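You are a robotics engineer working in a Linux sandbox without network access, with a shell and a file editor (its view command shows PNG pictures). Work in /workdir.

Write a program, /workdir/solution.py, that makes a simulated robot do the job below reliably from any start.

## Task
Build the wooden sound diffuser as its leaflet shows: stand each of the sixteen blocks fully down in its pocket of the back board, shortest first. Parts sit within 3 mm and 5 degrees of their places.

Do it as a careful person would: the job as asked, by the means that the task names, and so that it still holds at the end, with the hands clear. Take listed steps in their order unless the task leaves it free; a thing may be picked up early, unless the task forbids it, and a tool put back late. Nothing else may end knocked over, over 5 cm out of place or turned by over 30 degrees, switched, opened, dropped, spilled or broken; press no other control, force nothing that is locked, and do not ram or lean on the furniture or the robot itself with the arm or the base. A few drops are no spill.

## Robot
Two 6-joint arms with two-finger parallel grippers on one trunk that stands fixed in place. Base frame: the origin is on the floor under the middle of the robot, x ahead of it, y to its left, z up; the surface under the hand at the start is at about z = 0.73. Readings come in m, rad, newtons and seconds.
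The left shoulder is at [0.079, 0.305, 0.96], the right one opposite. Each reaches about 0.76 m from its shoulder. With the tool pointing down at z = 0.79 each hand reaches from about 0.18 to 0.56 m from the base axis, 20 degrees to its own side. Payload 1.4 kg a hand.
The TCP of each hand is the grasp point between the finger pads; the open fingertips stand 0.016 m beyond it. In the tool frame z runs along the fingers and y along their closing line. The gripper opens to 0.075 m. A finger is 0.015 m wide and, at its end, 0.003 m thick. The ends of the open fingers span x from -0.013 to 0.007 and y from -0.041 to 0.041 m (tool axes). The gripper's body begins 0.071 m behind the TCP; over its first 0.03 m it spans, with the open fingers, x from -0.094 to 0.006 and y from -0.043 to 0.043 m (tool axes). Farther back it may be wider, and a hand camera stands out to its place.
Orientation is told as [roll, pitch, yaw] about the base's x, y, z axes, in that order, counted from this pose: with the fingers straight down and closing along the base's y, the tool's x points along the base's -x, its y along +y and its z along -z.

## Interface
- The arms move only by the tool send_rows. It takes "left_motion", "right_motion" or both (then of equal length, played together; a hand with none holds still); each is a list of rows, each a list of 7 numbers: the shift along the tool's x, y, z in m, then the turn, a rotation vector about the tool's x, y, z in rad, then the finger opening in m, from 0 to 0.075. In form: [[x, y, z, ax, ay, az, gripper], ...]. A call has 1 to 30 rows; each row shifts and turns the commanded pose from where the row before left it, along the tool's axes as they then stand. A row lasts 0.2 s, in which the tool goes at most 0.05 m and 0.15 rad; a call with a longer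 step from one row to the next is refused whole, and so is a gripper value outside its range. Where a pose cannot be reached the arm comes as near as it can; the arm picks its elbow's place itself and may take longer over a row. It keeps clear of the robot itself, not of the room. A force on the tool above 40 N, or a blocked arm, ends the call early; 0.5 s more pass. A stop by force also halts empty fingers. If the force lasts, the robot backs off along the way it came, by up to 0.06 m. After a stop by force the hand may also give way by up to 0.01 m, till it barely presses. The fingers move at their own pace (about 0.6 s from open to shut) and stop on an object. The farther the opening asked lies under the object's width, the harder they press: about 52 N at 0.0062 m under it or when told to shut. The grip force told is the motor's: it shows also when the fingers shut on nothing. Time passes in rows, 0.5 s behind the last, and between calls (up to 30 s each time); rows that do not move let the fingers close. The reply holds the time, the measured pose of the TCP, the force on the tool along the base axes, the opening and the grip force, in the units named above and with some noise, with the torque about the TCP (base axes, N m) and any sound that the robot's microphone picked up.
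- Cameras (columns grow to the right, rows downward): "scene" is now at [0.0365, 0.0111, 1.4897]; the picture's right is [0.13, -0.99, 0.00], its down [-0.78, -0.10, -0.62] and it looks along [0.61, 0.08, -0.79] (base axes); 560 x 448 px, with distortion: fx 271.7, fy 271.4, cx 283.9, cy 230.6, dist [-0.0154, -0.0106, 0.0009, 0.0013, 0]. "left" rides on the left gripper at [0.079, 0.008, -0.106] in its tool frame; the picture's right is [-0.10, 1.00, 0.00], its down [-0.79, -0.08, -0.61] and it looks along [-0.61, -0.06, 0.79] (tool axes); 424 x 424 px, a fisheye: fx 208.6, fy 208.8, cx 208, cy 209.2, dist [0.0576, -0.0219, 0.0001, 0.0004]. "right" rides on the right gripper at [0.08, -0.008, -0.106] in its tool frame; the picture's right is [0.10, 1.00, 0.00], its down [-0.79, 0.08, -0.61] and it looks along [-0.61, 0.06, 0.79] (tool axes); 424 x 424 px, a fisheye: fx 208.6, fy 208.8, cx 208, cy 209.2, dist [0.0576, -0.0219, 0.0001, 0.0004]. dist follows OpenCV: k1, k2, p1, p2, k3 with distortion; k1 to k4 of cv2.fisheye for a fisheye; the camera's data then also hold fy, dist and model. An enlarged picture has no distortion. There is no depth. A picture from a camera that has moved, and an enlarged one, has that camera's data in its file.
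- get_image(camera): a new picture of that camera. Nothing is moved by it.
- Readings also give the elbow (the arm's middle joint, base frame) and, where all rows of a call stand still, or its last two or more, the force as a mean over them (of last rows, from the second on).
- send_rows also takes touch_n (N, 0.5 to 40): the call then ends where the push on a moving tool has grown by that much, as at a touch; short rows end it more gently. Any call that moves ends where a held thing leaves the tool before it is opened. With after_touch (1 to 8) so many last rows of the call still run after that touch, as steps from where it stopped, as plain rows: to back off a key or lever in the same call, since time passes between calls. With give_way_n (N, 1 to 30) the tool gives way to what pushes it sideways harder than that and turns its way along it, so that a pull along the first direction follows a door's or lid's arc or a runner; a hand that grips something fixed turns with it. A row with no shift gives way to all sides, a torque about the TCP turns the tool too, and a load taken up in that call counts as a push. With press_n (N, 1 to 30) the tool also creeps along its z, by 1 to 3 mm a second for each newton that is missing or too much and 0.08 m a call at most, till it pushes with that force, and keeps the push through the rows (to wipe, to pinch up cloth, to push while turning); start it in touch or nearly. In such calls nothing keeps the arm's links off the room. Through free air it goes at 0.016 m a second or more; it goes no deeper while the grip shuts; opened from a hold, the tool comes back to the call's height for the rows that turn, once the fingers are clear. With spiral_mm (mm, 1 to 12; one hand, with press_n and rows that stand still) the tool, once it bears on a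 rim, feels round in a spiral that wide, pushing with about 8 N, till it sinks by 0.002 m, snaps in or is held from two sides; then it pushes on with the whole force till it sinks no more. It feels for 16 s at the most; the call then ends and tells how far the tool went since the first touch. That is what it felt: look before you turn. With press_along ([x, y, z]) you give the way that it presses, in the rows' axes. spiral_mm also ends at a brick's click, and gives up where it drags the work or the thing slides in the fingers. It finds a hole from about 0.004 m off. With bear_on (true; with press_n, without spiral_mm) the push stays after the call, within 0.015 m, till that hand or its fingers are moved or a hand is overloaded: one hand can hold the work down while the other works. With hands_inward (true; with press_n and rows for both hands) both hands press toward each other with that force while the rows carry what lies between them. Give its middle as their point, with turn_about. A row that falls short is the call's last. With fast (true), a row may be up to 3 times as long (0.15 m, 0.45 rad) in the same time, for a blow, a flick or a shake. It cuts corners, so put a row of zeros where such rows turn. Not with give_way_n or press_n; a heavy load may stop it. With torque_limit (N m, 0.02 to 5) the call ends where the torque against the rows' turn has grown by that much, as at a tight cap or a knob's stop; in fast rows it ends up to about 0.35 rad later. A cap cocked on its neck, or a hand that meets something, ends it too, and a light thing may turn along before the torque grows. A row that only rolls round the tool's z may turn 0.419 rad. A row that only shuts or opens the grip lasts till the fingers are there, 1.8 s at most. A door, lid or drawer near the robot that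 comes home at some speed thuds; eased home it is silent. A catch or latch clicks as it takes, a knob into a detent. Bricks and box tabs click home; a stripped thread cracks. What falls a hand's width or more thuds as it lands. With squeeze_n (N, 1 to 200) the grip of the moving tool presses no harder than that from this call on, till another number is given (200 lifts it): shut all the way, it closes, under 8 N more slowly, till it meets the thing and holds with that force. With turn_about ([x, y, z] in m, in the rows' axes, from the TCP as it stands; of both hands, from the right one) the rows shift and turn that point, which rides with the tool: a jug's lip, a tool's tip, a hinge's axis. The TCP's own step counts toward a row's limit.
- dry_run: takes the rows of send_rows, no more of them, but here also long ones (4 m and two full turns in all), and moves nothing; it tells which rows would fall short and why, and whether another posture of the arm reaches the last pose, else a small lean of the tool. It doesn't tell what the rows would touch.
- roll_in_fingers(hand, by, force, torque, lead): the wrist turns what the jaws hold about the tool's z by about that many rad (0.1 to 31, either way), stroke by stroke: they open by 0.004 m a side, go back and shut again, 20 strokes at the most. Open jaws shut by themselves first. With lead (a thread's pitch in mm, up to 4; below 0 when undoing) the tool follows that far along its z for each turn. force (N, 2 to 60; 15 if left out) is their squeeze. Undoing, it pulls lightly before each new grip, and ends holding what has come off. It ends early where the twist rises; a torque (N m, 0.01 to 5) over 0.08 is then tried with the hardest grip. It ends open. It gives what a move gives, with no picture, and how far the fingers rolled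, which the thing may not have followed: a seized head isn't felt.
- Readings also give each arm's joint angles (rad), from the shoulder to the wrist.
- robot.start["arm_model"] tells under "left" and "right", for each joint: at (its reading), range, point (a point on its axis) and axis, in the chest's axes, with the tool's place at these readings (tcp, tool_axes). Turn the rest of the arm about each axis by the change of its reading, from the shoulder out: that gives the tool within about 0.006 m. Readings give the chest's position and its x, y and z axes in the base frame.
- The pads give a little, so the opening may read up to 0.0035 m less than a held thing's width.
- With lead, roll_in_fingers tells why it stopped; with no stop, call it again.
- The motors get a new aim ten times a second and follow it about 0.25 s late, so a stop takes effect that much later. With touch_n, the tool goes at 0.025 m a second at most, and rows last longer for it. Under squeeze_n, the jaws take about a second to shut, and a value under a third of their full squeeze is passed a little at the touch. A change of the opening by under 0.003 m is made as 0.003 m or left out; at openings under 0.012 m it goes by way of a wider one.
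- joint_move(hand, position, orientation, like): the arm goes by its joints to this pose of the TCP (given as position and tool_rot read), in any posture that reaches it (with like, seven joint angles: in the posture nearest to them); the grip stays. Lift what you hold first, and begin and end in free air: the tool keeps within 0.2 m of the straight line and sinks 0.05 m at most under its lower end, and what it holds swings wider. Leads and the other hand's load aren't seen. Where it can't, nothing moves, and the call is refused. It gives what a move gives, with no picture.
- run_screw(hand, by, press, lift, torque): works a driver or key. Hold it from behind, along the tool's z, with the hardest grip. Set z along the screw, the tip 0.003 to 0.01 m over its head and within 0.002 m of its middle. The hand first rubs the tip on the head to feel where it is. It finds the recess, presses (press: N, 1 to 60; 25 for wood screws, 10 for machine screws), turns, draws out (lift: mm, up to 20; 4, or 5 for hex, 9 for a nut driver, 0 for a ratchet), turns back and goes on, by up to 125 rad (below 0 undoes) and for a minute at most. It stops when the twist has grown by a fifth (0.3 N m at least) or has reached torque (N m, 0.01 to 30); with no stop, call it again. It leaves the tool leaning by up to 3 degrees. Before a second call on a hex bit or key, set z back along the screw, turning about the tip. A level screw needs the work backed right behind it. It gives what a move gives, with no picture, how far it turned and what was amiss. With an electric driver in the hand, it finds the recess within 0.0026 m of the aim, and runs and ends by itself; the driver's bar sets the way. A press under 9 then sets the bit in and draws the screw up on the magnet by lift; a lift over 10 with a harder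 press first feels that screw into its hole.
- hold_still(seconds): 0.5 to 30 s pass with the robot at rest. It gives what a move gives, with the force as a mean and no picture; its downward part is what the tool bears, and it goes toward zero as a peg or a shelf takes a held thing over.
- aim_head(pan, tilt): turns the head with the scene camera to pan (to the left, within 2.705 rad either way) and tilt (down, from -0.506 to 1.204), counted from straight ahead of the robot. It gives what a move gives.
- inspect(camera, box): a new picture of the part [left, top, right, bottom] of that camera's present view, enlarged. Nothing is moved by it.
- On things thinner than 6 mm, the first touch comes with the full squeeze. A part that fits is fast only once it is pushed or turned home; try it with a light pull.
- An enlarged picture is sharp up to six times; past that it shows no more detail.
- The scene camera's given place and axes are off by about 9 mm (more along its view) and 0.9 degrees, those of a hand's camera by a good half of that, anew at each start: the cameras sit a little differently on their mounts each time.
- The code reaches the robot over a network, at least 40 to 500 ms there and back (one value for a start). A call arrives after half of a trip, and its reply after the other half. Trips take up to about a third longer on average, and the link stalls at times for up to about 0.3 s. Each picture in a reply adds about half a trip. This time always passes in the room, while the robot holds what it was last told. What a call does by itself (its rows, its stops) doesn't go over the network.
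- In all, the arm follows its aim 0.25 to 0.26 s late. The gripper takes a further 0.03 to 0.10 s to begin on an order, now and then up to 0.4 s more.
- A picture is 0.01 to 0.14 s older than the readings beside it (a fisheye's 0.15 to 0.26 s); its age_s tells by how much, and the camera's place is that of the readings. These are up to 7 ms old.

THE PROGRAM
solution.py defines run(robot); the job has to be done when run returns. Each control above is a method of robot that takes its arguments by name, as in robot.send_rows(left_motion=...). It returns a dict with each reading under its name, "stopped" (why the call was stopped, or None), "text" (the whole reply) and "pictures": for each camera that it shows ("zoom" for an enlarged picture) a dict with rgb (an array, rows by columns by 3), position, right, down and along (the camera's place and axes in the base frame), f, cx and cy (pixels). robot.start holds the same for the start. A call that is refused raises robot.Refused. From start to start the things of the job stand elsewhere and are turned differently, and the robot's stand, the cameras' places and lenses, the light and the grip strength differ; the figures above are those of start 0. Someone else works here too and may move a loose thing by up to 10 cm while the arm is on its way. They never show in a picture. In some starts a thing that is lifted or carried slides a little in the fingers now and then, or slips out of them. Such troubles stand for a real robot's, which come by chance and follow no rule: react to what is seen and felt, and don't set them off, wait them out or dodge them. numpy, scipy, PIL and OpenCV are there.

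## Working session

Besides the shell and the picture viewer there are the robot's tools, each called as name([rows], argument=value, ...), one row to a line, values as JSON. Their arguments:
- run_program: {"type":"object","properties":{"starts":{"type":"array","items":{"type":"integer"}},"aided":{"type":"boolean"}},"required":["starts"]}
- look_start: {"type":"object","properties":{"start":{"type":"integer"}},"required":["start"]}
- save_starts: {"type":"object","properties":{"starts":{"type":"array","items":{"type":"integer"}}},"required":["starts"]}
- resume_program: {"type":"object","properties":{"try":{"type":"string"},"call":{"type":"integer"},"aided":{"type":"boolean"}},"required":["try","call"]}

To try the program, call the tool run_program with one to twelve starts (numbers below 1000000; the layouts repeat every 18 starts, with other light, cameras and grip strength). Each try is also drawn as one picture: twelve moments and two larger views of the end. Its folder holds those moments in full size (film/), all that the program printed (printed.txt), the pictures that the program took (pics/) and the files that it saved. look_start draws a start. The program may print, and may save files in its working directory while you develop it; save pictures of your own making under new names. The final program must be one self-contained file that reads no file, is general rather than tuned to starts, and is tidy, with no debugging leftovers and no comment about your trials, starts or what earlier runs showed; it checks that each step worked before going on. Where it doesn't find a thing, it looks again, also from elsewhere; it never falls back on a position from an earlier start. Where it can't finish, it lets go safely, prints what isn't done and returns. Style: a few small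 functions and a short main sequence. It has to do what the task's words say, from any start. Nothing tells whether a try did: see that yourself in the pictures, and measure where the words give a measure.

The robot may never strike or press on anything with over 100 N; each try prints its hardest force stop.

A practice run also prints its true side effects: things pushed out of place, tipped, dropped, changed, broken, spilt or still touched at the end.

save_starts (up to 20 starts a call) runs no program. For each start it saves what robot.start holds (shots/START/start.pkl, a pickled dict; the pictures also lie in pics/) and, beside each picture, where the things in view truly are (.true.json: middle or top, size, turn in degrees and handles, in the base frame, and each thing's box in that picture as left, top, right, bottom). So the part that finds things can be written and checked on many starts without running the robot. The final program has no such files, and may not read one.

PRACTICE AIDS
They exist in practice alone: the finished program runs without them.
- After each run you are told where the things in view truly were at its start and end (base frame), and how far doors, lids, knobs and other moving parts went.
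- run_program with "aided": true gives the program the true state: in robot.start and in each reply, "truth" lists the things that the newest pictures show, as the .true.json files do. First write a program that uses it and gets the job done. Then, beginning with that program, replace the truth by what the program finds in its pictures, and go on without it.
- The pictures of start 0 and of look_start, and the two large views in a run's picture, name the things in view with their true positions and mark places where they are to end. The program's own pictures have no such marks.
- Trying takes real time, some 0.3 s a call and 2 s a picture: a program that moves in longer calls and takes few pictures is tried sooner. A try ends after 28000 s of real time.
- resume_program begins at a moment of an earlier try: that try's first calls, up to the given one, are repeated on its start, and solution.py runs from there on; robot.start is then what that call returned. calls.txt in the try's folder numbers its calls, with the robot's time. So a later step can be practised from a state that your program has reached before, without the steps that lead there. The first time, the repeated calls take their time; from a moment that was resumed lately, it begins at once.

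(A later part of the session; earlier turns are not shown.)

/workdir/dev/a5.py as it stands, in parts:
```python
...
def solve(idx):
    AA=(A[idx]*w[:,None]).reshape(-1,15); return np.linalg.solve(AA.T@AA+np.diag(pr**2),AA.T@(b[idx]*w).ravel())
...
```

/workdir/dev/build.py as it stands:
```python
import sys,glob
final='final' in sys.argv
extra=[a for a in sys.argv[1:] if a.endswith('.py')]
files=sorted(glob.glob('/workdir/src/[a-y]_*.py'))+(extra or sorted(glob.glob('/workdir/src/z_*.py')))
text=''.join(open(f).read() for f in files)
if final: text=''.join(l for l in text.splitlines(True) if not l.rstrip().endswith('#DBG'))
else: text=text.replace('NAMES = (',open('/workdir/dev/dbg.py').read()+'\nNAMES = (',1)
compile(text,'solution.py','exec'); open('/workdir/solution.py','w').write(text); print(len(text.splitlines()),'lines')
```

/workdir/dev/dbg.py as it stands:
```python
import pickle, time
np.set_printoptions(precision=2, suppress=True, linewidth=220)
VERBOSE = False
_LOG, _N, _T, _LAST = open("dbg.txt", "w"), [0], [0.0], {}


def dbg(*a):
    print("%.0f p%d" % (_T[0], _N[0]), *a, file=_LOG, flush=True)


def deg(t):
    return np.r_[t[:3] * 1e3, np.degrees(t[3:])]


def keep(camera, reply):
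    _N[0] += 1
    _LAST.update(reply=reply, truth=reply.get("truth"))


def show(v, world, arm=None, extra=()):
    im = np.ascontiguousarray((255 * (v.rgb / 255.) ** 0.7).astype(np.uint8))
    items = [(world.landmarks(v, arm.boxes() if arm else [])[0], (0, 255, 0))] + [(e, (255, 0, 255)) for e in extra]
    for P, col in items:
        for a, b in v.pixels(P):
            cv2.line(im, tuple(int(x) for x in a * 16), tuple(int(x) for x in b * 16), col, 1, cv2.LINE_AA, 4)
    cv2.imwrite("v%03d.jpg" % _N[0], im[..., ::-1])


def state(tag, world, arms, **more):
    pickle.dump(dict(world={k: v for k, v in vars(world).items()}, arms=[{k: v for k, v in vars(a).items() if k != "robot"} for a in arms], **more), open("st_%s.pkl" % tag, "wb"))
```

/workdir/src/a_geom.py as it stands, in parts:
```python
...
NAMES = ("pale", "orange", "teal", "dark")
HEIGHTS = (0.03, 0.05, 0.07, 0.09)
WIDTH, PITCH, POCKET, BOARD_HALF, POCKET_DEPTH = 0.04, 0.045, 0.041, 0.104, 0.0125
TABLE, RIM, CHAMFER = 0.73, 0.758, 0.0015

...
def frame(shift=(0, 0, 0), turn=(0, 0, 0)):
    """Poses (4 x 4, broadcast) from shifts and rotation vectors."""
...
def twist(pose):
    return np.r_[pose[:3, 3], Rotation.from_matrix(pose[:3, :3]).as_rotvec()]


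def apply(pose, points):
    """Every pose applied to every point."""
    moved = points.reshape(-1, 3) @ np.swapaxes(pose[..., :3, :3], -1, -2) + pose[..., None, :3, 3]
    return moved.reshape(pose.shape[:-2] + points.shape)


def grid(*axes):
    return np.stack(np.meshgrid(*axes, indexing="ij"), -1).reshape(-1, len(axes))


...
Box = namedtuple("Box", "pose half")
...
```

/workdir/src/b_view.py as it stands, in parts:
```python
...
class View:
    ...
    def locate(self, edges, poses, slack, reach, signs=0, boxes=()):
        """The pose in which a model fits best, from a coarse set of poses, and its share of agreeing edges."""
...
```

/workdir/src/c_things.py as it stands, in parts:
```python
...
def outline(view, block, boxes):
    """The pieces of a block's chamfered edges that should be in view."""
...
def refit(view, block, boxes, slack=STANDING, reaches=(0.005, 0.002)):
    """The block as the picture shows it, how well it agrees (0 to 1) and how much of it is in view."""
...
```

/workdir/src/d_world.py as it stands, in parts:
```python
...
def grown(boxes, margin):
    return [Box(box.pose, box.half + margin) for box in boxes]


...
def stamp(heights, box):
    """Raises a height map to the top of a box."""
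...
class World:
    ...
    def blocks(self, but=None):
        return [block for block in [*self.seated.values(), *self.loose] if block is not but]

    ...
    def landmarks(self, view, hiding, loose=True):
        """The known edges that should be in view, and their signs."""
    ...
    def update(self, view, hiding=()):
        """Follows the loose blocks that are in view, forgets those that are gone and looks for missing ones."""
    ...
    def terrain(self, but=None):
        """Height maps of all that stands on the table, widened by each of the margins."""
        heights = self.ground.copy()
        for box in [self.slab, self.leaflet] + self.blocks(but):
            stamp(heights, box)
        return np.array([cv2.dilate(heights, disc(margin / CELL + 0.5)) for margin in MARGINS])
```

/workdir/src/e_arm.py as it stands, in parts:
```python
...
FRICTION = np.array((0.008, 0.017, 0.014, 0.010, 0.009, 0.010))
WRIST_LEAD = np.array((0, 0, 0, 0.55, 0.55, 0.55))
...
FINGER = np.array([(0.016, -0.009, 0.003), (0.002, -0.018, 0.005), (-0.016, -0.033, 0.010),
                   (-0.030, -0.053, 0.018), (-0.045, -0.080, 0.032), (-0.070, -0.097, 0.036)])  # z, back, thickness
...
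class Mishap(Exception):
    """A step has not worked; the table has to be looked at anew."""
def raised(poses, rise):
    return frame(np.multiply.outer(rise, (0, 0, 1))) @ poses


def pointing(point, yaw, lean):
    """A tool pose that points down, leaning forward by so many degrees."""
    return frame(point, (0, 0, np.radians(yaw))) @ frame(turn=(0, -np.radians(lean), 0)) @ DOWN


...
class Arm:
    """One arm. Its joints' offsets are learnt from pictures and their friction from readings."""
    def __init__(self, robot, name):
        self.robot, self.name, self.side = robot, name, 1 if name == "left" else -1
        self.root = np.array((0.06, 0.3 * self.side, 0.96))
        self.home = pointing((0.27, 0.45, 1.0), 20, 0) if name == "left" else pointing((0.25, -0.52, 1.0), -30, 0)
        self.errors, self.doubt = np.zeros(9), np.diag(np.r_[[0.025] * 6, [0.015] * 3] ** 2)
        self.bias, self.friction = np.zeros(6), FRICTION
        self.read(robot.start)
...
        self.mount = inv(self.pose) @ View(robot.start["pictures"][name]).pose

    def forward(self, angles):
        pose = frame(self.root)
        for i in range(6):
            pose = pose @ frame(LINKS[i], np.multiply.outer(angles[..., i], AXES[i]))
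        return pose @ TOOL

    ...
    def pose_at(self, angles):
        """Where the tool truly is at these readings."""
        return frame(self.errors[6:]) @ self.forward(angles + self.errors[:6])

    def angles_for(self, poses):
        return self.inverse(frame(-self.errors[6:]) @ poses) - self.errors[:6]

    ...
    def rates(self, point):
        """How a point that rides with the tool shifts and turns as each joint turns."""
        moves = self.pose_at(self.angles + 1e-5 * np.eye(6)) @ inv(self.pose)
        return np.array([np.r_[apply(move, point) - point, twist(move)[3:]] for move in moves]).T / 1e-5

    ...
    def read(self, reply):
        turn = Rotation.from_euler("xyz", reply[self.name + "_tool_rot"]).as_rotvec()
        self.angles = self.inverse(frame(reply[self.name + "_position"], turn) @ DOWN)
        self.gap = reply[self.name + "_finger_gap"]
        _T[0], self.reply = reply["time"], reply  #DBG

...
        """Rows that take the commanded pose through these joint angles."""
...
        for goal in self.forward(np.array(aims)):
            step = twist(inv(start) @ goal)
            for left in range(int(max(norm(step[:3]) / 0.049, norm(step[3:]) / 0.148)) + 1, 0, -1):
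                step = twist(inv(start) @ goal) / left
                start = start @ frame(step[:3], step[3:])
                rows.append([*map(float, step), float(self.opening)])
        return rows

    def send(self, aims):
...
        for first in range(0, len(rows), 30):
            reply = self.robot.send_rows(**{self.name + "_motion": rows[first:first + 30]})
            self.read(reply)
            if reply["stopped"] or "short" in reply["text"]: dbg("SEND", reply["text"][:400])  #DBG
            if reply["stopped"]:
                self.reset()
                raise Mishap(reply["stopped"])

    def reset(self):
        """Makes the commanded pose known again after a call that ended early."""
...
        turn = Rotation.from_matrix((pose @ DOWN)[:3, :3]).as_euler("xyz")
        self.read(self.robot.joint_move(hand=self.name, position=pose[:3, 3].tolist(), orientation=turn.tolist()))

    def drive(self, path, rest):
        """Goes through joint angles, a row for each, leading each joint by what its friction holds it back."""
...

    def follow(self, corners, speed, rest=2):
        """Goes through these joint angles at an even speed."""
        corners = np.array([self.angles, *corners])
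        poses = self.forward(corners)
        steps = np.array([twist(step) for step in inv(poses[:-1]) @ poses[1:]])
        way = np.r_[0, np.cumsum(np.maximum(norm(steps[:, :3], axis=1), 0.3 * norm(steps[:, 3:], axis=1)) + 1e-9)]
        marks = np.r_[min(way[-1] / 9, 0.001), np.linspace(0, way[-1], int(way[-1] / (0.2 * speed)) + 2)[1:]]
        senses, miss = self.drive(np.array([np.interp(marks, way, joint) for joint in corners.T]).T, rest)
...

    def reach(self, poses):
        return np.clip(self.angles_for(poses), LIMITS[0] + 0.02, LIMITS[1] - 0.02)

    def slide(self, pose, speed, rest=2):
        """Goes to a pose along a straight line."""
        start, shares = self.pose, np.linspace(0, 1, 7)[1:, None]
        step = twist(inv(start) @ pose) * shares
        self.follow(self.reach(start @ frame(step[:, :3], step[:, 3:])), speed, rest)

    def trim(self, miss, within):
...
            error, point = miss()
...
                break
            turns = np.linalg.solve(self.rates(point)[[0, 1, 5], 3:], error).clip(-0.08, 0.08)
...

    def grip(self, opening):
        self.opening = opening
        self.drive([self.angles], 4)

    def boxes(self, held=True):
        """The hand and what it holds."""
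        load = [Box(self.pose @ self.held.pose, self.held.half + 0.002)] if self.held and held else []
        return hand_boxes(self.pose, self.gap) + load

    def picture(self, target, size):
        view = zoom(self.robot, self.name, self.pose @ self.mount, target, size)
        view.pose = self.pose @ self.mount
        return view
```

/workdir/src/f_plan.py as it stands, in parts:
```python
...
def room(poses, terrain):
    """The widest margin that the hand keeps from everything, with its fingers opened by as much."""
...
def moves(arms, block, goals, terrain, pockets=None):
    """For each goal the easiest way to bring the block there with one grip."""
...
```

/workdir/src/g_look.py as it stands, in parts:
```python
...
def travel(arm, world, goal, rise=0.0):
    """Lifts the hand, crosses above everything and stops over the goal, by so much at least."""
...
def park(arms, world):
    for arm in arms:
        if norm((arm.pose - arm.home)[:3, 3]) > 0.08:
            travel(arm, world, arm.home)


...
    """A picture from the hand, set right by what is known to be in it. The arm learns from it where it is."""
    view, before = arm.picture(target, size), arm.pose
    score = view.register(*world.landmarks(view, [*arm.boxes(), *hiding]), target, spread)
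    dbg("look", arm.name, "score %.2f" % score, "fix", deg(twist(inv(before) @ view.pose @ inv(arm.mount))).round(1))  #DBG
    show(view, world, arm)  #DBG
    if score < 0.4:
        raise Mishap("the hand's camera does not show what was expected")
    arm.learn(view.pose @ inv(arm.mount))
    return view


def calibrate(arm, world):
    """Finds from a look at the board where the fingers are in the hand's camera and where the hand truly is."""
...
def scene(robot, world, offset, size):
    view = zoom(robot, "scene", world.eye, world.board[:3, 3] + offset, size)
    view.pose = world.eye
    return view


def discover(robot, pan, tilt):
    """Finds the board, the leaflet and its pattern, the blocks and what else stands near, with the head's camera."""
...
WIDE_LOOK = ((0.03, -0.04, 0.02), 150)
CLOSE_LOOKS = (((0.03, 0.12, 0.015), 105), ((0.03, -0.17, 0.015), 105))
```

```bash
cd /workdir
python - <<'EOF'
p='src/a_geom.py'; s=open(p).read()
s=s.replace("0.104, 0.012\n","0.104, 0.0125\n")
open(p,'w').write(s)
p='src/e_arm.py'; s=open(p).read()
s=s.replace("self.aim, self.opening, self.held = self.forward(self.angles), self.gap, None\n        self.mount = inv(self.aim) @","self.aims, self.opening, self.held = self.angles, self.gap, None\n        self.mount = inv(self.pose) @")
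s=s.replace('''    def rows(self, aims, start):
        """Rows that take the commanded pose through these joint angles."""
        rows = []
''','''    def rows(self, aims):
        """Rows that take the commanded pose through these joint angles."""
        rows, start = [], self.forward(self.aims)
''')
s=s.replace('''        rows = self.rows(aims, self.aim)
        self.aim = self.forward(aims[-1])
''','''        rows, self.aims = self.rows(aims), aims[-1]
''')
s=s.replace('''        pose = self.forward(self.angles)
        turn = Rot''','''        self.aims, pose = self.angles, self.forward(self.angles)
        turn = Rot''').replace("        self.aim = pose\n","")
a=s.index('    def adapt('); b=s.index('    def follow(')
s=s[:a]+s[b:]
s=s.replace('''        self.adapt(senses, miss, 0.4 * (rest > 0))
''','''        if rest and abs(miss).max() < 0.025:
            lesson = 0.2 * miss.clip(-0.006, 0.006) * abs(senses)
            self.bias += lesson
            self.friction = np.clip(self.friction + senses * lesson, FRICTION / 2, FRICTION * 1.7)
''')
a=s.index('    def trim('); b=s.index('    def grip(')
s=s[:a]+'''    def trim(self, miss, within):
        """Clears a miss in x, y and yaw by the wrist alone. Joints stick, so each try backs off and comes again."""
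        for attempt in range(4):
            error, point = miss()
            if VERBOSE: dbg("trim miss", error * 1e3)  #DBG
            if norm(error * (1, 1, 0.03)) < within:
                break
            turns = np.linalg.solve(self.rates(point)[[0, 1, 5], 3:], error).clip(-0.08, 0.08)
            wrist = self.aims if attempt else self.angles + self.bias + self.friction * APPROACH
            aims = np.r_[self.aims[:3], wrist[3:] + turns]
            self.send([aims - APPROACH * (2 * FRICTION + 0.013)] * 3 + [aims] * 4)
        dbg("trim", attempt, miss()[0] * 1e3)  #DBG

'''+s[b:]
s=s.replace("WRIST_LEAD = np.array((0, 0, 0, 0.55, 0.55, 0.55))\n","WRIST_LEAD = np.array((0, 0, 0, 0.55, 0.55, 0.55))\nAPPROACH, SHOULDER = np.array((0, 0, 0, -1, 1, 1)), np.eye(6)[1]\n")
s=s.replace("load = [Box(self.pose @ self.held.pose, self.held.half)]","load = [Box(self.pose @ self.held.pose, self.held.half + 0.002)]")
open(p,'w').write(s)
EOF
cat > src/h_act.py <<'EOF'


# ---------------------------------------------------------------- taking and placing

SLIPS = grid(np.arange(-9, 10), [0], np.arange(-6, 17), [0], np.arange(-210, 211, 30), [0]) / 1000


def offset(pose, goal):
    """How far a pose is from a goal in x, y and yaw, and the point at which that holds."""
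    return np.r_[(goal - pose)[:2, 3], twist(goal @ inv(pose))[5]], pose[:3, 3]


def follow_block(arm, world, block, size):
    """Looks at a loose block from above and gives it as it stands now."""
    view = look(arm, world, block.pose[:3, 3], size)
    world.update(view, arm.boxes())
    for other in world.loose:
        if other.kind == block.kind and norm((other.pose - block.pose)[:3, 3]) < 0.008:
            return other
    raise Mishap("the block is no longer where it was")


def measure_held(arm, world, doubt):
    """Finds in the hand's picture how the block sits between the fingers, and whether it has slid."""
    if abs(arm.gap - WIDTH) > 0.003:
        arm.held = None
        raise Mishap("the block is not between the fingers")
    view = arm.picture(apply(arm.pose, np.array((0, 0, 0.02))), 78)
    block = arm.held._replace(pose=arm.pose @ arm.held.pose)
    edges = apply(arm.held.pose, outline(view, block, world.boxes() + arm.boxes(False)))
    slack = np.array((doubt, 0.0001, doubt, 0.001, 3 * doubt, 0.002))
    kept = view.locate(edges, arm.pose[None], slack, 4 * doubt)
    slid = view.locate(edges, arm.pose @ frame(SLIPS[:, :3], SLIPS[:, 3:]), slack + (0.001, 0, 0.001, 0, 0.01, 0), 0.001)
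    pose = slid[0] if slid[1] > kept[1] + 0.15 else kept[0]
    dbg("held kept %.2f" % kept[1], deg(twist(inv(arm.pose) @ kept[0])).round(1), "slid %.2f" % slid[1], deg(twist(inv(arm.pose) @ slid[0]))[::2].round(1), "SLID" * int(pose is slid[0]))  #DBG
    show(view, world, arm, [apply(pose, edges)])  #DBG
    arm.held = arm.held._replace(pose=inv(arm.pose) @ pose @ arm.held.pose)


def pick(arm, world, block, grasp):
    """Takes a block by its top and lifts it a little."""
    travel(arm, world, block.pose @ grasp)
    block = follow_block(arm, world, block, 120)
    margin = room((block.pose @ grasp)[None], world.terrain(block))[0]
    if not margin:
        raise Mishap("there is no room for the fingers")
    arm.opening = WIDTH + 2 * margin + 0.002
    arm.slide(raised(block.pose @ grasp, 0.035), 0.05)
    block = follow_block(arm, world, block, 100)
    goal = block.pose @ grasp
    arm.trim(lambda: offset(arm.pose, goal), 0.0004 + margin / 8)
    arm.slide(goal, 0.03)
    dbg("margin", margin, "at grasp", deg(twist(inv(goal) @ arm.pose)).round(1))  #DBG
    if norm((arm.pose - goal)[:3, 3]) > 0.009:
        raise Mishap("the fingers do not get down beside the block")
    arm.grip(0.0)
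    if abs(arm.gap - WIDTH) > 0.003:
        raise Mishap("the fingers do not hold the block")
    world.loose = [other for other in world.loose if other is not block]
    miss = twist(inv(arm.pose) @ goal) * (1, 0, 1, 0, 1, 0)
    arm.held = block._replace(pose=frame(miss[:3], miss[3:]) @ inv(grasp))
    arm.slide(raised(arm.pose, 0.04), 0.04)
    measure_held(arm, world, 0.0007)


def let_go(arm, margin):
    """Opens the fingers by so much to each side and draws them off upward."""
    arm.held = None
    arm.grip(WIDTH + 2 * margin)
    arm.slide(raised(arm.pose, 0.04), 0.03)


def land(arm, world, foot, mouth):
    """Lines the block's foot up with a pocket's mouth, lowers it by the shoulder alone and pushes it down."""
    def swing(rise):
        point = (arm.pose @ foot)[:3, 3]
        return SHOULDER * (rise + mouth[2, 3] - point[2]) / arm.rates(point)[2, 1]

    arm.slide(arm.pose_at(arm.angles_for(mouth @ inv(foot)) + swing(0.006) - swing(0)), 0.03)
    look(arm, world, mouth[:3, 3], 100, 0.006)
    arm.trim(lambda: offset(arm.pose_at(arm.angles + swing(-0.0007)) @ foot, mouth), 0.0004)
    hover = deg(twist(inv(mouth) @ arm.pose @ foot))  #DBG
    arm.send([arm.aims + share * swing(-0.005) for share in (0.3, 0.5, 0.7, 0.9, 1, 1)])
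    landed = deg(twist(inv(mouth) @ arm.pose @ foot))  #DBG
    arm.drive(arm.reach(raised(arm.pose, np.linspace(-0.002, -0.018, 6))), 2)
    dbg("hover", hover.round(1), "landed", landed[:3].round(1), "pushed", deg(twist(inv(mouth) @ arm.pose @ foot)).round(1))  #DBG
    return (mouth - arm.pose @ foot)[2, 3]


def insert(arm, world, goal):
    """Brings the held block down into its pocket. Where it meets the rim, that tells its true depth in the hand."""
    to_foot = inv(goal) @ frame(goal[:3, 3] - (0, 0, HEIGHTS[arm.held.kind] / 2))
    mouth = raised(goal @ to_foot, POCKET_DEPTH)
    travel(arm, world, raised(goal @ inv(arm.held.pose), POCKET_DEPTH), 0.025)
    for attempt in range(8):
        look(arm, world, mouth[:3, 3], 110)
        measure_held(arm, world, 0.0002)
        if (arm.pose @ arm.held.pose @ to_foot)[2, 3] > RIM + 0.04:
            arm.slide(raised(goal @ inv(arm.held.pose), POCKET_DEPTH + max(0.02, (arm.pose @ arm.held.pose @ to_foot)[2, 3] - RIM - 0.01)), 0.02)
        sunk = land(arm, world, arm.held.pose @ to_foot, mouth)
        dbg("ATTEMPT", attempt, "sunk %.1f" % (sunk * 1e3))  #DBG
        if sunk > 0.008:
            return
        ray = apply(arm.held.pose, to_foot[:3, 3]) - arm.mount[:3, 3]
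        arm.held = arm.held._replace(pose=frame(ray * np.clip(sunk - 0.001, -0.004, 0.003) / (arm.pose[2, :3] @ ray)) @ arm.held.pose)
        arm.slide(raised(arm.pose, sunk + 0.025), 0.03)
    raise Mishap("the block does not go into its pocket")


def check_seat(arm, world, pocket, kind):
    """Looks whether the block that was let go stands fully down in its pocket."""
    seat = world.seat(pocket, kind)
    view = look(arm, world, seat.pose[:3, 3], 110, hiding=grown([seat], 0.003))
    block, score, _ = refit(view, seat, world.boxes()[1:] + arm.boxes() + [Box(raised(world.slab.pose, -0.0005), world.slab.half)], (0.001, 0.001, 0.002, 0.01, 0.01, 0.02))
    dbg("seat %.2f" % score, deg(twist(inv(seat.pose) @ block.pose)).round(1))  #DBG
    if score < 0.4 or norm((block.pose - seat.pose)[:3, 3]) > 0.005:
        raise Mishap("the block does not stand in its pocket")
    world.seated[pocket] = seat
EOF
python - <<'EOF'
p='/workdir/src/g_look.py'; s=open(p).read()
s=s.replace("def look(arm, world, target, size, spread=0.015):","def look(arm, world, target, size, spread=0.015, hiding=()):").replace("world.landmarks(view, arm.boxes()), target","world.landmarks(view, [*arm.boxes(), *hiding]), target")
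s=s.replace('''deg(twist(inv(before) @ view.pose @ inv(arm.mount))))''','''deg(twist(inv(before) @ view.pose @ inv(arm.mount))).round(1))''')
open(p,'w').write(s)
EOF
cat > dev/z_ex5.py <<'EOF'


def run(robot):
    arms = [Arm(robot, name) for name in ("left", "right")]
    for arm in arms:
        arm.follow(arm.reach(arm.home)[None], 0.15)
    world = discover(robot, 0.0, 1.0)
    for arm in arms:
        calibrate(arm, world)
    fails = 0
    while len(world.seated) < 16 and fails < 5:
        world.update(scene(robot, world, *WIDE_LOOK))
        if len(world.blocks()) < 16:
            for l in CLOSE_LOOKS: world.update(scene(robot, world, *l))
        k = min(world.pattern[p] for p in range(16) if p not in world.seated)
        bl = [b for b in world.loose if b.kind == k]; pk = [p for p in range(16) if world.pattern[p] == k and p not in world.seated]
        if not bl: break
        m = min((m for b in bl for m in moves(arms, b, [world.seat(p, k).pose for p in pk], world.terrain(b), pk)), key=lambda m: m.cost)
        if m.arm is None: break
        dbg("MOVE", NAMES[k], m.arm.name, m.pocket, "%.1f" % m.cost, m.block.pose[:2, 3], "lean %.0f" % np.degrees(np.arcsin(-(m.goal @ m.grasp)[2, 0])))
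        try:
            pick(m.arm, world, m.block, m.grasp)
            insert(m.arm, world, m.goal)
            let_go(m.arm, 0.005)
            check_seat(m.arm, world, m.pocket, k)
        except Mishap as e:
            dbg("MISHAP", e); fails += 1
            if m.arm.held: break
            m.arm.grip(0.07)
        park(arms, world)
    print("seated", len(world.seated))
EOF
python dev/build.py dev/z_ex5.py
```

```text
1002 lines
```

run_program(starts=[0,2], aided=true)

```text
start 0: the program ran to its end; ended at 597 s after 315 calls; force stops 0; side effects: none; picture: runs/016_start0/film.png
truly, at the start (base frame, m): pale diffuser block middle [0.551, -0.213, 0.745], turned 97.0 degrees; pale diffuser block middle [0.586, -0.146, 0.745], turned -133.0 degrees; pale diffuser block middle [0.306, 0.13, 0.745], turned -100.0 degrees; pale diffuser block middle [0.592, -0.324, 0.745], turned 144.0 degrees; orange diffuser block middle [0.592, 0.196, 0.755], turned 45.0 degrees; orange diffuser block middle [0.454, -0.336, 0.755], turned 69.0 degrees; orange diffuser block middle [0.293, -0.2, 0.755], turned 63.0 degrees; orange diffuser block middle [0.327, 0.224, 0.755], turned -82.0 degrees; teal diffuser block middle [0.488, 0.133, 0.765], turned -56.0 degrees; teal diffuser block middle [0.46, -0.266, 0.765], turned -25.0 degrees; teal diffuser block middle [0.319, -0.296, 0.765], turned 146.0 degrees; teal diffuser block middle [0.494, 0.214, 0.765], turned 100.0 degrees; dark diffuser block middle [0.376, -0.213, 0.775], turned -95.0 degrees; dark diffuser block middle [0.562, 0.122, 0.775], turned -144.0 degrees; dark diffuser block middle [0.378, 0.118, 0.775], turned 22.0 degrees; dark diffuser block middle [0.574, 0.005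, 0.775], turned -111.0 degrees
truly, at the end (base frame, m): pale diffuser block middle [0.398, -0.024, 0.76], turned 180.0 degrees; pale diffuser block middle [0.487, -0.114, 0.76], turned -180.0 degrees; pale diffuser block middle [0.353, -0.069, 0.76], turned 180.0 degrees; pale diffuser block middle [0.443, 0.02, 0.76], turned 180.0 degrees; orange diffuser block middle [0.398, -0.069, 0.77], turned -90.0 degrees; orange diffuser block middle [0.443, -0.114, 0.77], turned 1.0 degrees; orange diffuser block middle [0.488, -0.024, 0.77], turned 0.0 degrees; orange diffuser block middle [0.353, 0.02, 0.77], turned -90.0 degrees; teal diffuser block middle [0.488, 0.133, 0.765], turned -56.0 degrees; teal diffuser block middle [0.475, -0.205, 0.75], turned 20.0 degrees; teal diffuser block middle [0.488, -0.069, 0.78], turned -180.0 degrees; teal diffuser block middle [0.398, 0.02, 0.78], turned 90.0 degrees; dark diffuser block middle [0.364, -0.184, 0.766], turned -90.0 degrees; dark diffuser block middle [0.562, 0.122, 0.775], turned -144.0 degrees; dark diffuser block middle [0.378, 0.118, 0.775], turned 22.0 degrees; dark diffuser block middle [0.574, 0.005, 0.775], turned -111.0 degrees
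seated 10

start 2: the program ran to its end; ended at 759 s after 461 calls; force stops 0; side effects: none; picture: runs/016_start2/film.png
truly, at the start (base frame, m): pale diffuser block middle [0.576, -0.211, 0.745], turned 51.0 degrees; pale diffuser block middle [0.398, 0.113, 0.745], turned 101.0 degrees; pale diffuser block middle [0.587, 0.103, 0.745], turned -160.0 degrees; pale diffuser block middle [0.59, -0.318, 0.745], turned -164.0 degrees; orange diffuser block middle [0.476, 0.185, 0.755], turned -71.0 degrees; orange diffuser block middle [0.462, -0.213, 0.755], turned 164.0 degrees; orange diffuser block middle [0.326, -0.32, 0.755], turned 143.0 degrees; orange diffuser block middle [0.374, 0.205, 0.755], turned 32.0 degrees; teal diffuser block middle [0.581, 0.0, 0.765], turned 51.0 degrees; teal diffuser block middle [0.378, -0.228, 0.765], turned 175.0 degrees; teal diffuser block middle [0.298, -0.247, 0.765], turned -53.0 degrees; teal diffuser block middle [0.503, 0.112, 0.765], turned 3.0 degrees; dark diffuser block middle [0.429, -0.311, 0.775], turned -15.0 degrees; dark diffuser block middle [0.275, 0.12, 0.775], turned -173.0 degrees; dark diffuser block middle [0.266, 0.194, 0.775], turned 179.0 degrees; dark diffuser block middle [0.585, -0.085, 0.775], turned -91.0 degrees
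truly, at the end (base frame, m): pale diffuser block middle [0.488, -0.114, 0.76], turned 0.0 degrees; pale diffuser block middle [0.398, -0.025, 0.76], turned 89.0 degrees; pale diffuser block middle [0.443, 0.02, 0.76], turned 180.0 degrees; pale diffuser block middle [0.353, -0.069, 0.76], turned -1.0 degrees; orange diffuser block middle [0.488, -0.025, 0.77], turned 0.0 degrees; orange diffuser block middle [0.398, -0.069, 0.77], turned -90.0 degrees; orange diffuser block middle [0.443, -0.114, 0.77], turned 180.0 degrees; orange diffuser block middle [0.353, 0.02, 0.77], turned 0.0 degrees; teal diffuser block middle [0.443, -0.025, 0.78], turned 0.0 degrees; teal diffuser block middle [0.353, -0.114, 0.78], turned -180.0 degrees; teal diffuser block middle [0.487, -0.07, 0.78], turned 0.0 degrees; teal diffuser block middle [0.398, 0.02, 0.78], turned 0.0 degrees; dark diffuser block middle [0.398, -0.114, 0.79], turned -90.0 degrees; dark diffuser block middle [0.353, -0.025, 0.79], turned -180.0 degrees; dark diffuser block middle [0.488, 0.02, 0.79], turned -90.0 degrees; dark diffuser block middle [0.442, -0.069, 0.79], turned -90.0 degrees
seated 16
```

```bash
cd /workdir; cp solution.py dev/sol_016.py; dev/lg 016_start2 "travel\|look\|calib\|trim\|ATTEMPT 0 sunk 1\|margin" | sed 's/^[0-9]* //' | cut -c1-150; dev/lg 016_start0 | tail -22
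```

```text
p2 board [424.31 -42.03 741. -0.28 0.67 0.12] [415.28 -41.06 758. 0. 0. 0.12]
p11 MOVE pale left 9 0.9 [0.39 0.12] lean 15
p14 held kept 0.82 [1.3 -0.1 -0.8 0. 0.1 -0.] slid 1.00 [0.8 1.7 -1.] SLID
p16 held kept 0.91 [0.1 0. -0.1 0. 0. -0.1] slid 1.00 [0. -1.9 2.6] 
p17 hover [-0.8 0.1 4. -0.1 -0.2 -0.3] landed [-0.4 -0.7 -2.3] pushed [-0.5 -1.9 -14.5 -0.3 -0.1 -0.3]
p18 seat 0.87 [-0. -1.4 -1.6 -2.1 0.4 -1.1]
p19 MOVE pale right 3 1.0 [0.57 -0.21] lean 20
p22 held kept 0.77 [-0.5 0.3 0.7 -0. 0. 0.2] slid 0.86 [-1.3 0.4 2.5] 
p24 held kept 0.68 [-0.2 0. 0. 0. -0. 0.] slid 0.86 [-0.5 2.3 -1.5] SLID
p25 hover [2.8 1.3 5.5 1. -1. -0.4] landed [-0.9 0.6 -2.7] pushed [-0.2 -0.1 -4.2 0.6 -0.1 -0.]
p25 ATTEMPT 0 sunk 4.2
p27 held kept 0.59 [-0.1 0.2 -0.1 -0. 0. 0.1] slid 0.82 [-1.8 3.2 0.8] SLID
p28 hover [3.4 2.4 4. 1. -1. 0.1] landed [0.8 1.7 -2.3] pushed [1.9 0.1 -14.2 0.3 -0.3 -0.1]
p28 ATTEMPT 1 sunk 14.2
p29 seat 0.78 [-0.9 0.2 0.9 0.5 0. 0.5]
p30 MOVE pale right 14 1.6 [0.59 -0.31] lean 30
p33 held kept 0.90 [-1. 0.2 -0.2 -0. -0. 0.1] slid 1.00 [-1.1 0.5 -1.1] 
p35 held kept 0.70 [0.1 0. -0. -0. -0. 0.] slid 0.95 [1.5 -3.4 2.2] SLID
p36 hover [2.7 0.3 1.4 -0.5 -1.2 -0.2] landed [3.1 0.6 0.6] pushed [2.9 1.1 -0.5 -0.1 -1.3 -0.1]
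p36 ATTEMPT 0 sunk 0.5
p38 held kept 0.95 [0. 0.1 -0.3 -0. 0. 0.] slid 1.00 [0.2 -0.8 0.5] 
p39 hover [2.7 1.7 4.5 0.2 -0.9 0.] landed [-0.5 -0.5 -4.7] pushed [-1. 0.9 -10. 0.2 0.1 0.3]
p39 ATTEMPT 1 sunk 10.0
p40 seat 0.87 [-0.3 1.1 -0.4 0.1 0.2 -0.7]
p41 MOVE pale left 4 2.0 [0.58 0.11] lean 25
p44 held kept 0.55 [-0.6 -0.2 -0.2 0. -0. -0.1] slid 1.00 [2.6 3.2 -1.8] SLID
p46 held kept 0.91 [0. -0.1 -0.2 0. -0. -0.] slid 1.00 [0.4 -1.6 0.7] 
p47 hover [0.9 -1.7 2.3 -1.1 0. -0.4] landed [0.5 -1. -0.9] pushed [2.7 -0.3 -14.3 -0.8 -0.3 0.1]
p48 seat 0.87 [-0.1 -0.2 0.3 0.3 -0.9 -0.]
p49 MOVE orange right 7 0.8 [0.32 -0.32] lean 20
p52 held kept 0.90 [-0.9 0. 0.1 -0. -0.2 0.] slid 1.00 [-0.5 -0.1 -1.1] 
p54 held kept 0.95 [-0.1 -0.1 0.1 0. -0. -0.] slid 1.00 [-0.2 0.4 -0.4] 
p55 hover [1.3 0.3 3.6 -0.2 -0.9 -0.4] landed [0.4 0.1 -2.5] pushed [1.1 0.4 -13.9 -0.3 -0.6 -0.3]
p56 seat 0.76 [1.6 0.8 -1.5 0.1 -0.7 -0.4]
p57 MOVE orange left 12 0.9 [0.37 0.21] lean 10
p60 held kept 1.00 [-1.1 -0.1 -0.4 -0. 0.1 -0.] slid 1.00 [-2.3 0.2 1.6] 
p62 held kept 1.00 [0. 0.1 0. 0. 0. -0.] slid 1.00 [-0. 0.1 0.1] 
p63 hover [1.5 -2.1 3.7 -0.9 -0.3 0.1] landed [0.7 -0.3 -1.9] pushed [0.8 -0.1 -13.6 -0.2 0.3 0.2]
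p64 seat 0.88 [0.1 -0.6 0.1 -1. -0.5 0.6]
p65 MOVE orange left 1 0.9 [0.47 0.19] lean 20
p68 held kept 0.90 [-0.5 -0.1 -1.1 0. -0.1 -0.1] slid 0.90 [-0.8 -1.6 0.7] 
p70 held kept 0.95 [0. 0.1 -0.2 0. -0. -0.] slid 0.95 [-0.6 -0.5 1.5] 
p71 hover [0.6 -1.2 3. -0.4 -0.3 -0.2] landed [0.4 0.1 -0.8] pushed [1. -1. -12.3 -0.2 -0.5 -0.2]
p72 seat 0.84 [0.3 0.3 0.2 0.3 -1. -0.3]
p73 MOVE orange right 10 1.1 [0.46 -0.21] lean 10
p76 held kept 0.91 [-0.6 0.1 0.7 -0. -0. 0.1] slid 0.95 [-2.2 1.7 2.] 
p78 held kept 0.95 [0. 0. -0.1 -0. 0. 0.1] slid 0.95 [0.1 -0.2 0.] 
p79 hover [0. -0.4 2.8 0.1 -0.3 -0.2] landed [-0.4 0.2 -1.7] pushed [0.3 0.1 -13.8 0.1 -0.2 -0.3]
p80 seat 0.88 [0. 0.4 -0.8 -0.4 0.2 -1.3]
p81 MOVE teal left 8 0.8 [0.5 0.12] lean 15
p84 held kept 0.82 [-1. -0.1 -0.5 0. 0. -0.] slid 1.00 [-2.4 -0.9 1.8] SLID
p86 held kept 0.40 [0.4 -0. 0.1 -0. 0. -0.] slid 1.00 [1.5 4.1 -2.5] SLID
p87 hover [2.3 -2.1 5.7 -0.7 -0.7 -0.] landed [0.9 0.5 -1.8] pushed [0.4 -0.7 -14.2 0.2 -0.1 0.1]
p88 seat 0.81 [1.2 0.1 -1.9 -0. -0.7 -0.1]
p89 MOVE teal right 2 0.8 [0.29 -0.24] lean 15
p92 held kept 0.95 [-0.8 -0. -0.1 -0. -0.2 -0.] slid 1.00 [-2.2 0.7 1.4] 
p94 held kept 1.00 [-0.1 0. 0. -0. 0. 0.] slid 1.00 [-0.4 0.3 0.6] 
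p95 hover [-0.4 -0. 4.2 -0.1 -0.2 -0.] landed [1.7 1.7 -0.1] pushed [-0.3 0.5 -12.4 -0.1 -0.3 -0.2]
p96 seat 0.88 [-0.6 1.3 -1.3 1.3 -0.1 -0.]
p97 MOVE teal right 15 0.9 [0.37 -0.22] lean 15
p100 held kept 0.82 [-0.1 0.1 0.6 -0. -0. 0.1] slid 0.95 [-2.1 2.2 1.6] 
p102 held kept 0.73 [0.1 0.1 -0.1 -0. 0. 0.1] slid 0.91 [-1.6 1. 1.4] SLID
p103 hover [1.3 1. 3.5 0.3 -0.4 0.3] landed [0.1 0.1 -2.8] pushed [1.5 -0.3 -13.7 -0.1 0.1 0.2]
p104 seat 0.84 [1.3 0.7 -0.9 0.6 -0.7 0.5]
p105 MOVE teal left 5 1.5 [0.58 0.01] lean 30
p108 held kept 0.88 [-0.5 -0.2 -1.8 -0. -0.1 0.] slid 1.00 [-2.4 0.2 0.5] 
p110 held kept 0.88 [-0.1 0.1 0.1 -0. -0. 0.1] slid 1.00 [-1.5 1.2 0.2] 
p111 hover [0.5 -0.2 2.9 -0.5 -0.2 0.1] landed [0.8 0.2 -1.] pushed [0. -0.7 -13.4 -0.3 0.1 0.4]
p112 seat 0.87 [0.2 0.6 1.3 -1.3 0.4 -0.1]
p113 MOVE dark left 13 0.8 [0.27 0.13] lean 10
p116 held kept 0.86 [-0.4 0. -1.4 0.1 -0.2 -0.1] slid 0.95 [-1.5 -0.5 0.6] 
p118 held kept 1.00 [0.1 0.1 -0. 0. -0. -0.1] slid 1.00 [-1.2 1. 0.9] 
p119 hover [2.7 -3. 4.7 -0.9 -1. 0.1] landed [1.3 -0.4 -1.1] pushed [0.6 -1.1 -12.4 -0.1 -0.5 0.3]
p120 seat 0.87 [0.6 -0.4 1.1 -1.2 0.3 -0.4]
p121 MOVE dark right 11 0.8 [0.43 -0.31] lean 15
p124 held kept 0.80 [0.5 0.2 -1.4 -0.1 -0.1 0.1] slid 0.90 [-0.1 -1.5 0.5] 
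p126 held kept 0.85 [-0.1 0. -0.1 -0. 0. 0.] slid 0.90 [-2. 1.6 1.5] 
p127 hover [0.6 0.3 3.3 -0. -0.6 0.1] landed [-0.6 0.3 -5.] pushed [-0. 0.3 -13.7 -0.4 -0.2 0.1]
p128 seat 0.76 [0.4 0.5 -0.6 0.4 -0.1 -0.6]
p129 MOVE dark left 0 0.8 [0.26 0.2] lean 15
p132 held kept 1.00 [0.2 -0. -1.3 -0. 0.1 0.] slid 1.00 [-0.7 -1.2 0.9] 
p134 held kept 1.00 [-0.1 0. -0.2 -0. 0. 0.] slid 1.00 [-0.1 -0.3 0.1] 
p135 hover [0.1 -0.3 -3.4 0.3 0.4 0.1] landed [0.4 0.5 -7.] pushed [0.8 -0.3 -14.7 0.2 0.1 0.3]
p136 seat 0.88 [1. -1. -0.8 -0.5 0.3 -0.1]
p137 MOVE dark right 6 1.6 [0.58 -0.08] lean 30
p140 held kept 1.00 [0.6 0.1 0.8 -0. -0.1 0.1] slid 1.00 [0.5 1. -0.3] 
p142 held kept 0.93 [-0. 0.1 0.1 -0. -0. 0.] slid 0.93 [-0.2 0.3 -0.1] 
p143 hover [0.5 -0.6 1.5 -0.2 -0.5 0.2] landed [0.7 0.3 -1.7] pushed [1.5 1.1 -13.3 -0.3 -0.7 0.4]
p144 seat 0.83 [0.5 0.3 -0.9 0.5 0.4 -1.]
568 p98 travel right lifts 0.015 0.0
574 p101 MOVE teal right 15 0.9 [0.55 -0.29] lean 15
574 p101 travel right lifts 0.0 0.06
581 p102 look right score 0.90 fix [0.2 1.3 -3.5 -0.1 -0.3 0.4]
583 p103 look right score 0.96 fix [-0.1 -0.6 0.9 -1.3 0.2 0.]
583 p103 trim 0 [-1.18 1.33 -9.73]
587 p103 margin 0.016 at grasp [-0.5 -1.5 -0.2 0. -0.2 0.1]
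591 p104 held kept 1.00 [-0.7 -0. -0.5 0. -0.1 -0.] slid 0.95 [-2. -0.1 1.3] 
591 p104 travel right lifts 0.03 0.055
596 p104 SEND time: 595.5
left_position: [0.2578, 0.448, 0.9987]
left_tool_rot: [-0.003, -0.003, 0.379]
left_force: [0.7, 0.8, 0.7]
left_torque: [0.03, -0.02, 0.03]
left_finger_gap: 0.0504
left_grasp_force: 0.0
left_joint angles: [-0.606, 0.065, 0.0, 1.684, 1.389, 1.567, -0.225]
left_elbow: [0.0911, 0.321, 1.2231]
right_position: [0.3605, -0.1147, 0.8857]
right_tool_rot: [-0.023, -0.295, 0.03]
right_force: [3.2
596 p104 MISHAP stopped in row 8 (right hand): the held thing left the tool; the commanded pose is now the measured one
```

View /workdir/runs/016_start0/film.png

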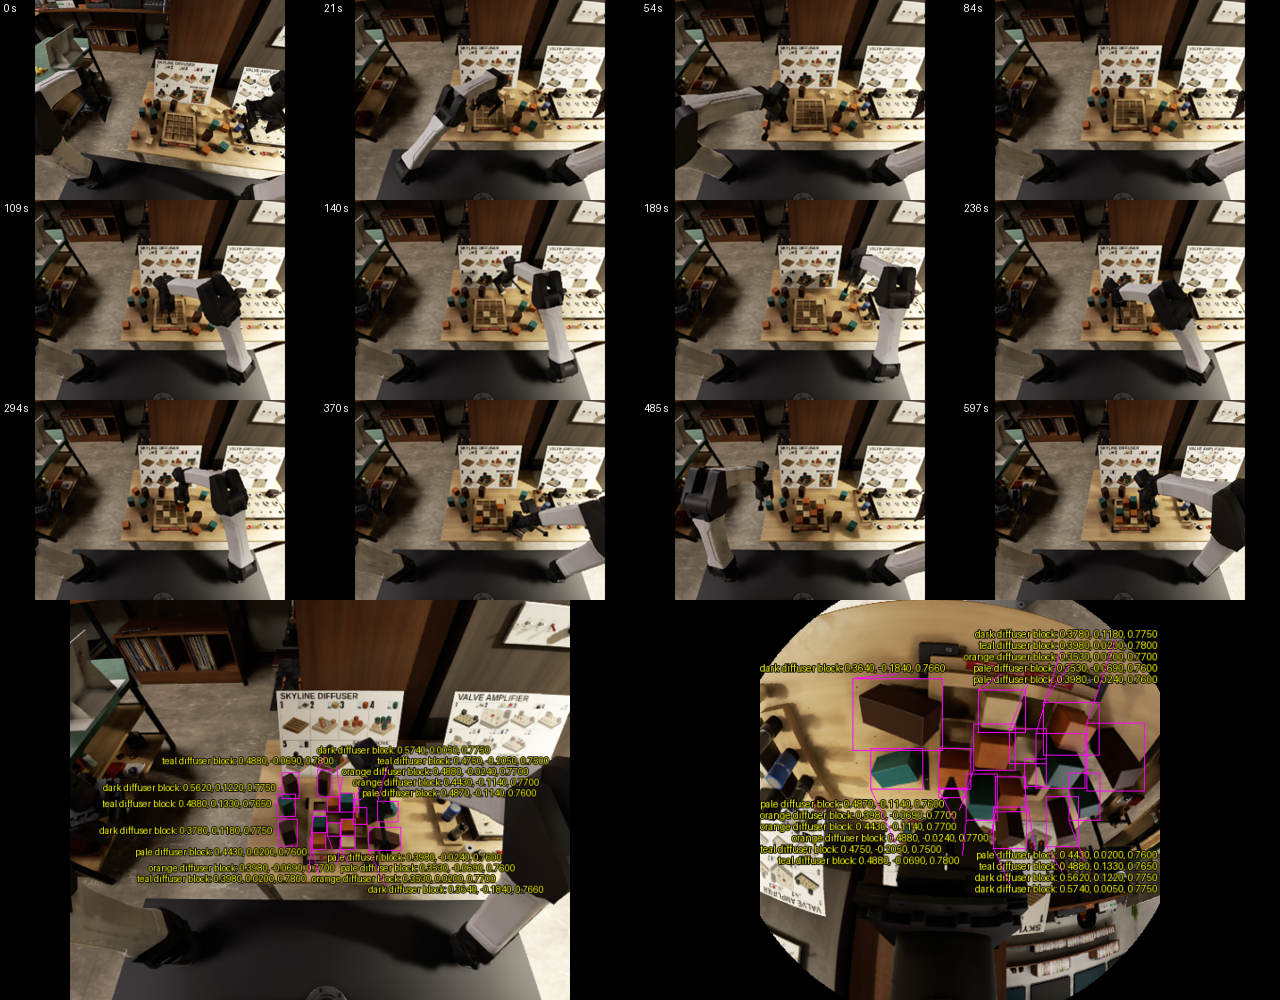

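```bash
cd /workdir
python - <<'EOF'
p='src/h_act.py'; s=open(p).read()
s=s.replace("SLIPS = grid(np.arange(-9, 10), [0], np.arange(-6, 17), [0], np.arange(-210, 211, 30), [0]) / 1000","SLIPS = grid(np.arange(-12, 13), [0], np.arange(-9, 22), [0], np.arange(-240, 241, 30), [0]) / 1000")
s=s.replace("slid[1] > kept[1] + 0.15","slid[1] > kept[1] + 0.3")
open(p,'w').write(s)
p='src/e_arm.py'; s=open(p).read()
s=s.replace('''        for first in range(0, len(rows), 30):
''','''        dropped = spill(self, rows)  #DBG
        for first in range(0, len(rows), 30):
''')
s=s.replace('''            if reply["stopped"] or "short" in reply["text"]: dbg("SEND", reply["text"][:400])  #DBG
''','''            if "short" in reply["text"]: dbg("SHORT", reply["text"][-200:])  #DBG
''')
s=s.replace('''                raise Mishap(reply["stopped"])
''','''                raise Mishap(reply["stopped"])
        if dropped: raise Mishap("test drop")  #DBG
''')
open(p,'w').write(s)
p='dev/dbg.py'; s=open(p).read()
s+='''
_RNG = np.random.default_rng()


def spill(arm, rows):
    if getattr(arm, "drop", False) and len(rows) > 5 and arm.held:
        arm.drop, arm.opening = False, 0.047
        for row in rows[int(_RNG.uniform(0.15, 1.0) * (len(rows) - 1)):]:
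            row[6] = 0.047
        return True

'''
open(p,'w').write(s)
EOF
cat > dev/z_ex6.py <<'EOF'


def raw(v):
    return dict(pose=v.pose.copy(), n=_N[0])


def run(robot):
    arms = [Arm(robot, name) for name in ("left", "right")]
    for arm in arms:
        arm.follow(arm.reach(arm.home)[None], 0.15)
    world = discover(robot, 0.0, 1.0)
    for arm in arms:
        calibrate(arm, world)
    fails, samples, gone, clean = 0, [], set(), world.ground.copy()
    while fails < 4:
        before = scene(robot, world, *WIDE_LOOK); rb = raw(before); world.update(before); old = list(_LAST["truth"])
        free = [p for p in range(16) if p not in world.seated and p not in gone]
        m = None
        for k in range(4):
            bl = [b for b in world.loose if b.kind == k]; pk = [p for p in free if world.pattern[p] == k]
            if bl and pk:
                m = min((m for b in bl for m in moves(arms, b, [world.seat(p, k).pose for p in pk], world.terrain(b), pk)), key=lambda m: m.cost)
                if m.cost < 4: break
                m = None
        if m is None: break
        dbg("MOVE", NAMES[k], m.arm.name, m.pocket, "%.1f" % m.cost, m.block.pose[:2, 3])
        try:
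            pick(m.arm, world, m.block, m.grasp)
            m.arm.drop = _RNG.random() < 0.4
            insert(m.arm, world, m.goal)
            let_go(m.arm, 0.005)
            check_seat(m.arm, world, m.pocket, k)
            park(arms, world)
        except Mishap as e:
            dbg("MISHAP", e); fails += "test" not in str(e)
            m.arm.held = None; m.arm.drop = False
            m.arm.grip(0.07)
            m.arm.slide(raised(m.arm.pose, max(0.9 - m.arm.pose[2, 3], 0.01)), 0.05)
            park(arms, world)
            S = dict(before=rb, loose=[tuple(b) for b in world.loose], seated={p: tuple(b) for p, b in world.seated.items()}, board=world.board, leaflet=tuple(world.leaflet), scene=[], strays=[], pattern=world.pattern)
            for l in (WIDE_LOOK, *CLOSE_LOOKS):
                S["scene"].append(raw(scene(robot, world, *l)))
                if l is WIDE_LOOK: new = list(_LAST["truth"])
            S["truth"] = new
            strays = [t for t in new if "block" in t["name"] and min(norm(np.array(t["centre"]) - o["centre"]) for o in old) > 0.004]
            for t in strays:
                c = np.array(t["centre"]); dbg("STRAY", t)
                if t["tilt"] > 3 or t["foot_top_z"][0] > 0.735:
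                    stamp(world.ground, Box(frame(c), np.array((0.04, 0.04, t["foot_top_z"][1] - c[2]))))
            for t in strays:
                c = np.array(t["centre"]); arm = arms[int(c[1] < world.board[1, 3])]
                z = raw(scene(robot, world, c - world.board[:3, 3], 48)); hand = None
                try:
                    away = c[:2] - arm.root[:2]
                    travel(arm, world, pointing((c[0], c[1], 0.87), np.degrees(np.arctan2(away[1], away[0])), 15 if norm(away) > 0.25 else 0))
                    hand = dict(raw(look(arm, world, c, 120)), tool=arm.pose, gap=arm.gap)
                except Mishap as e:
                    dbg("MISHAP", e)
                park(arms, world)
                S["strays"].append((t, z, hand))
            samples.append(S); pickle.dump(samples, open("samples.pkl", "wb"))
    print("seated", len(world.seated), "samples", len(samples))
EOF
python dev/build.py dev/z_ex6.py
```

```text
1046 lines
```

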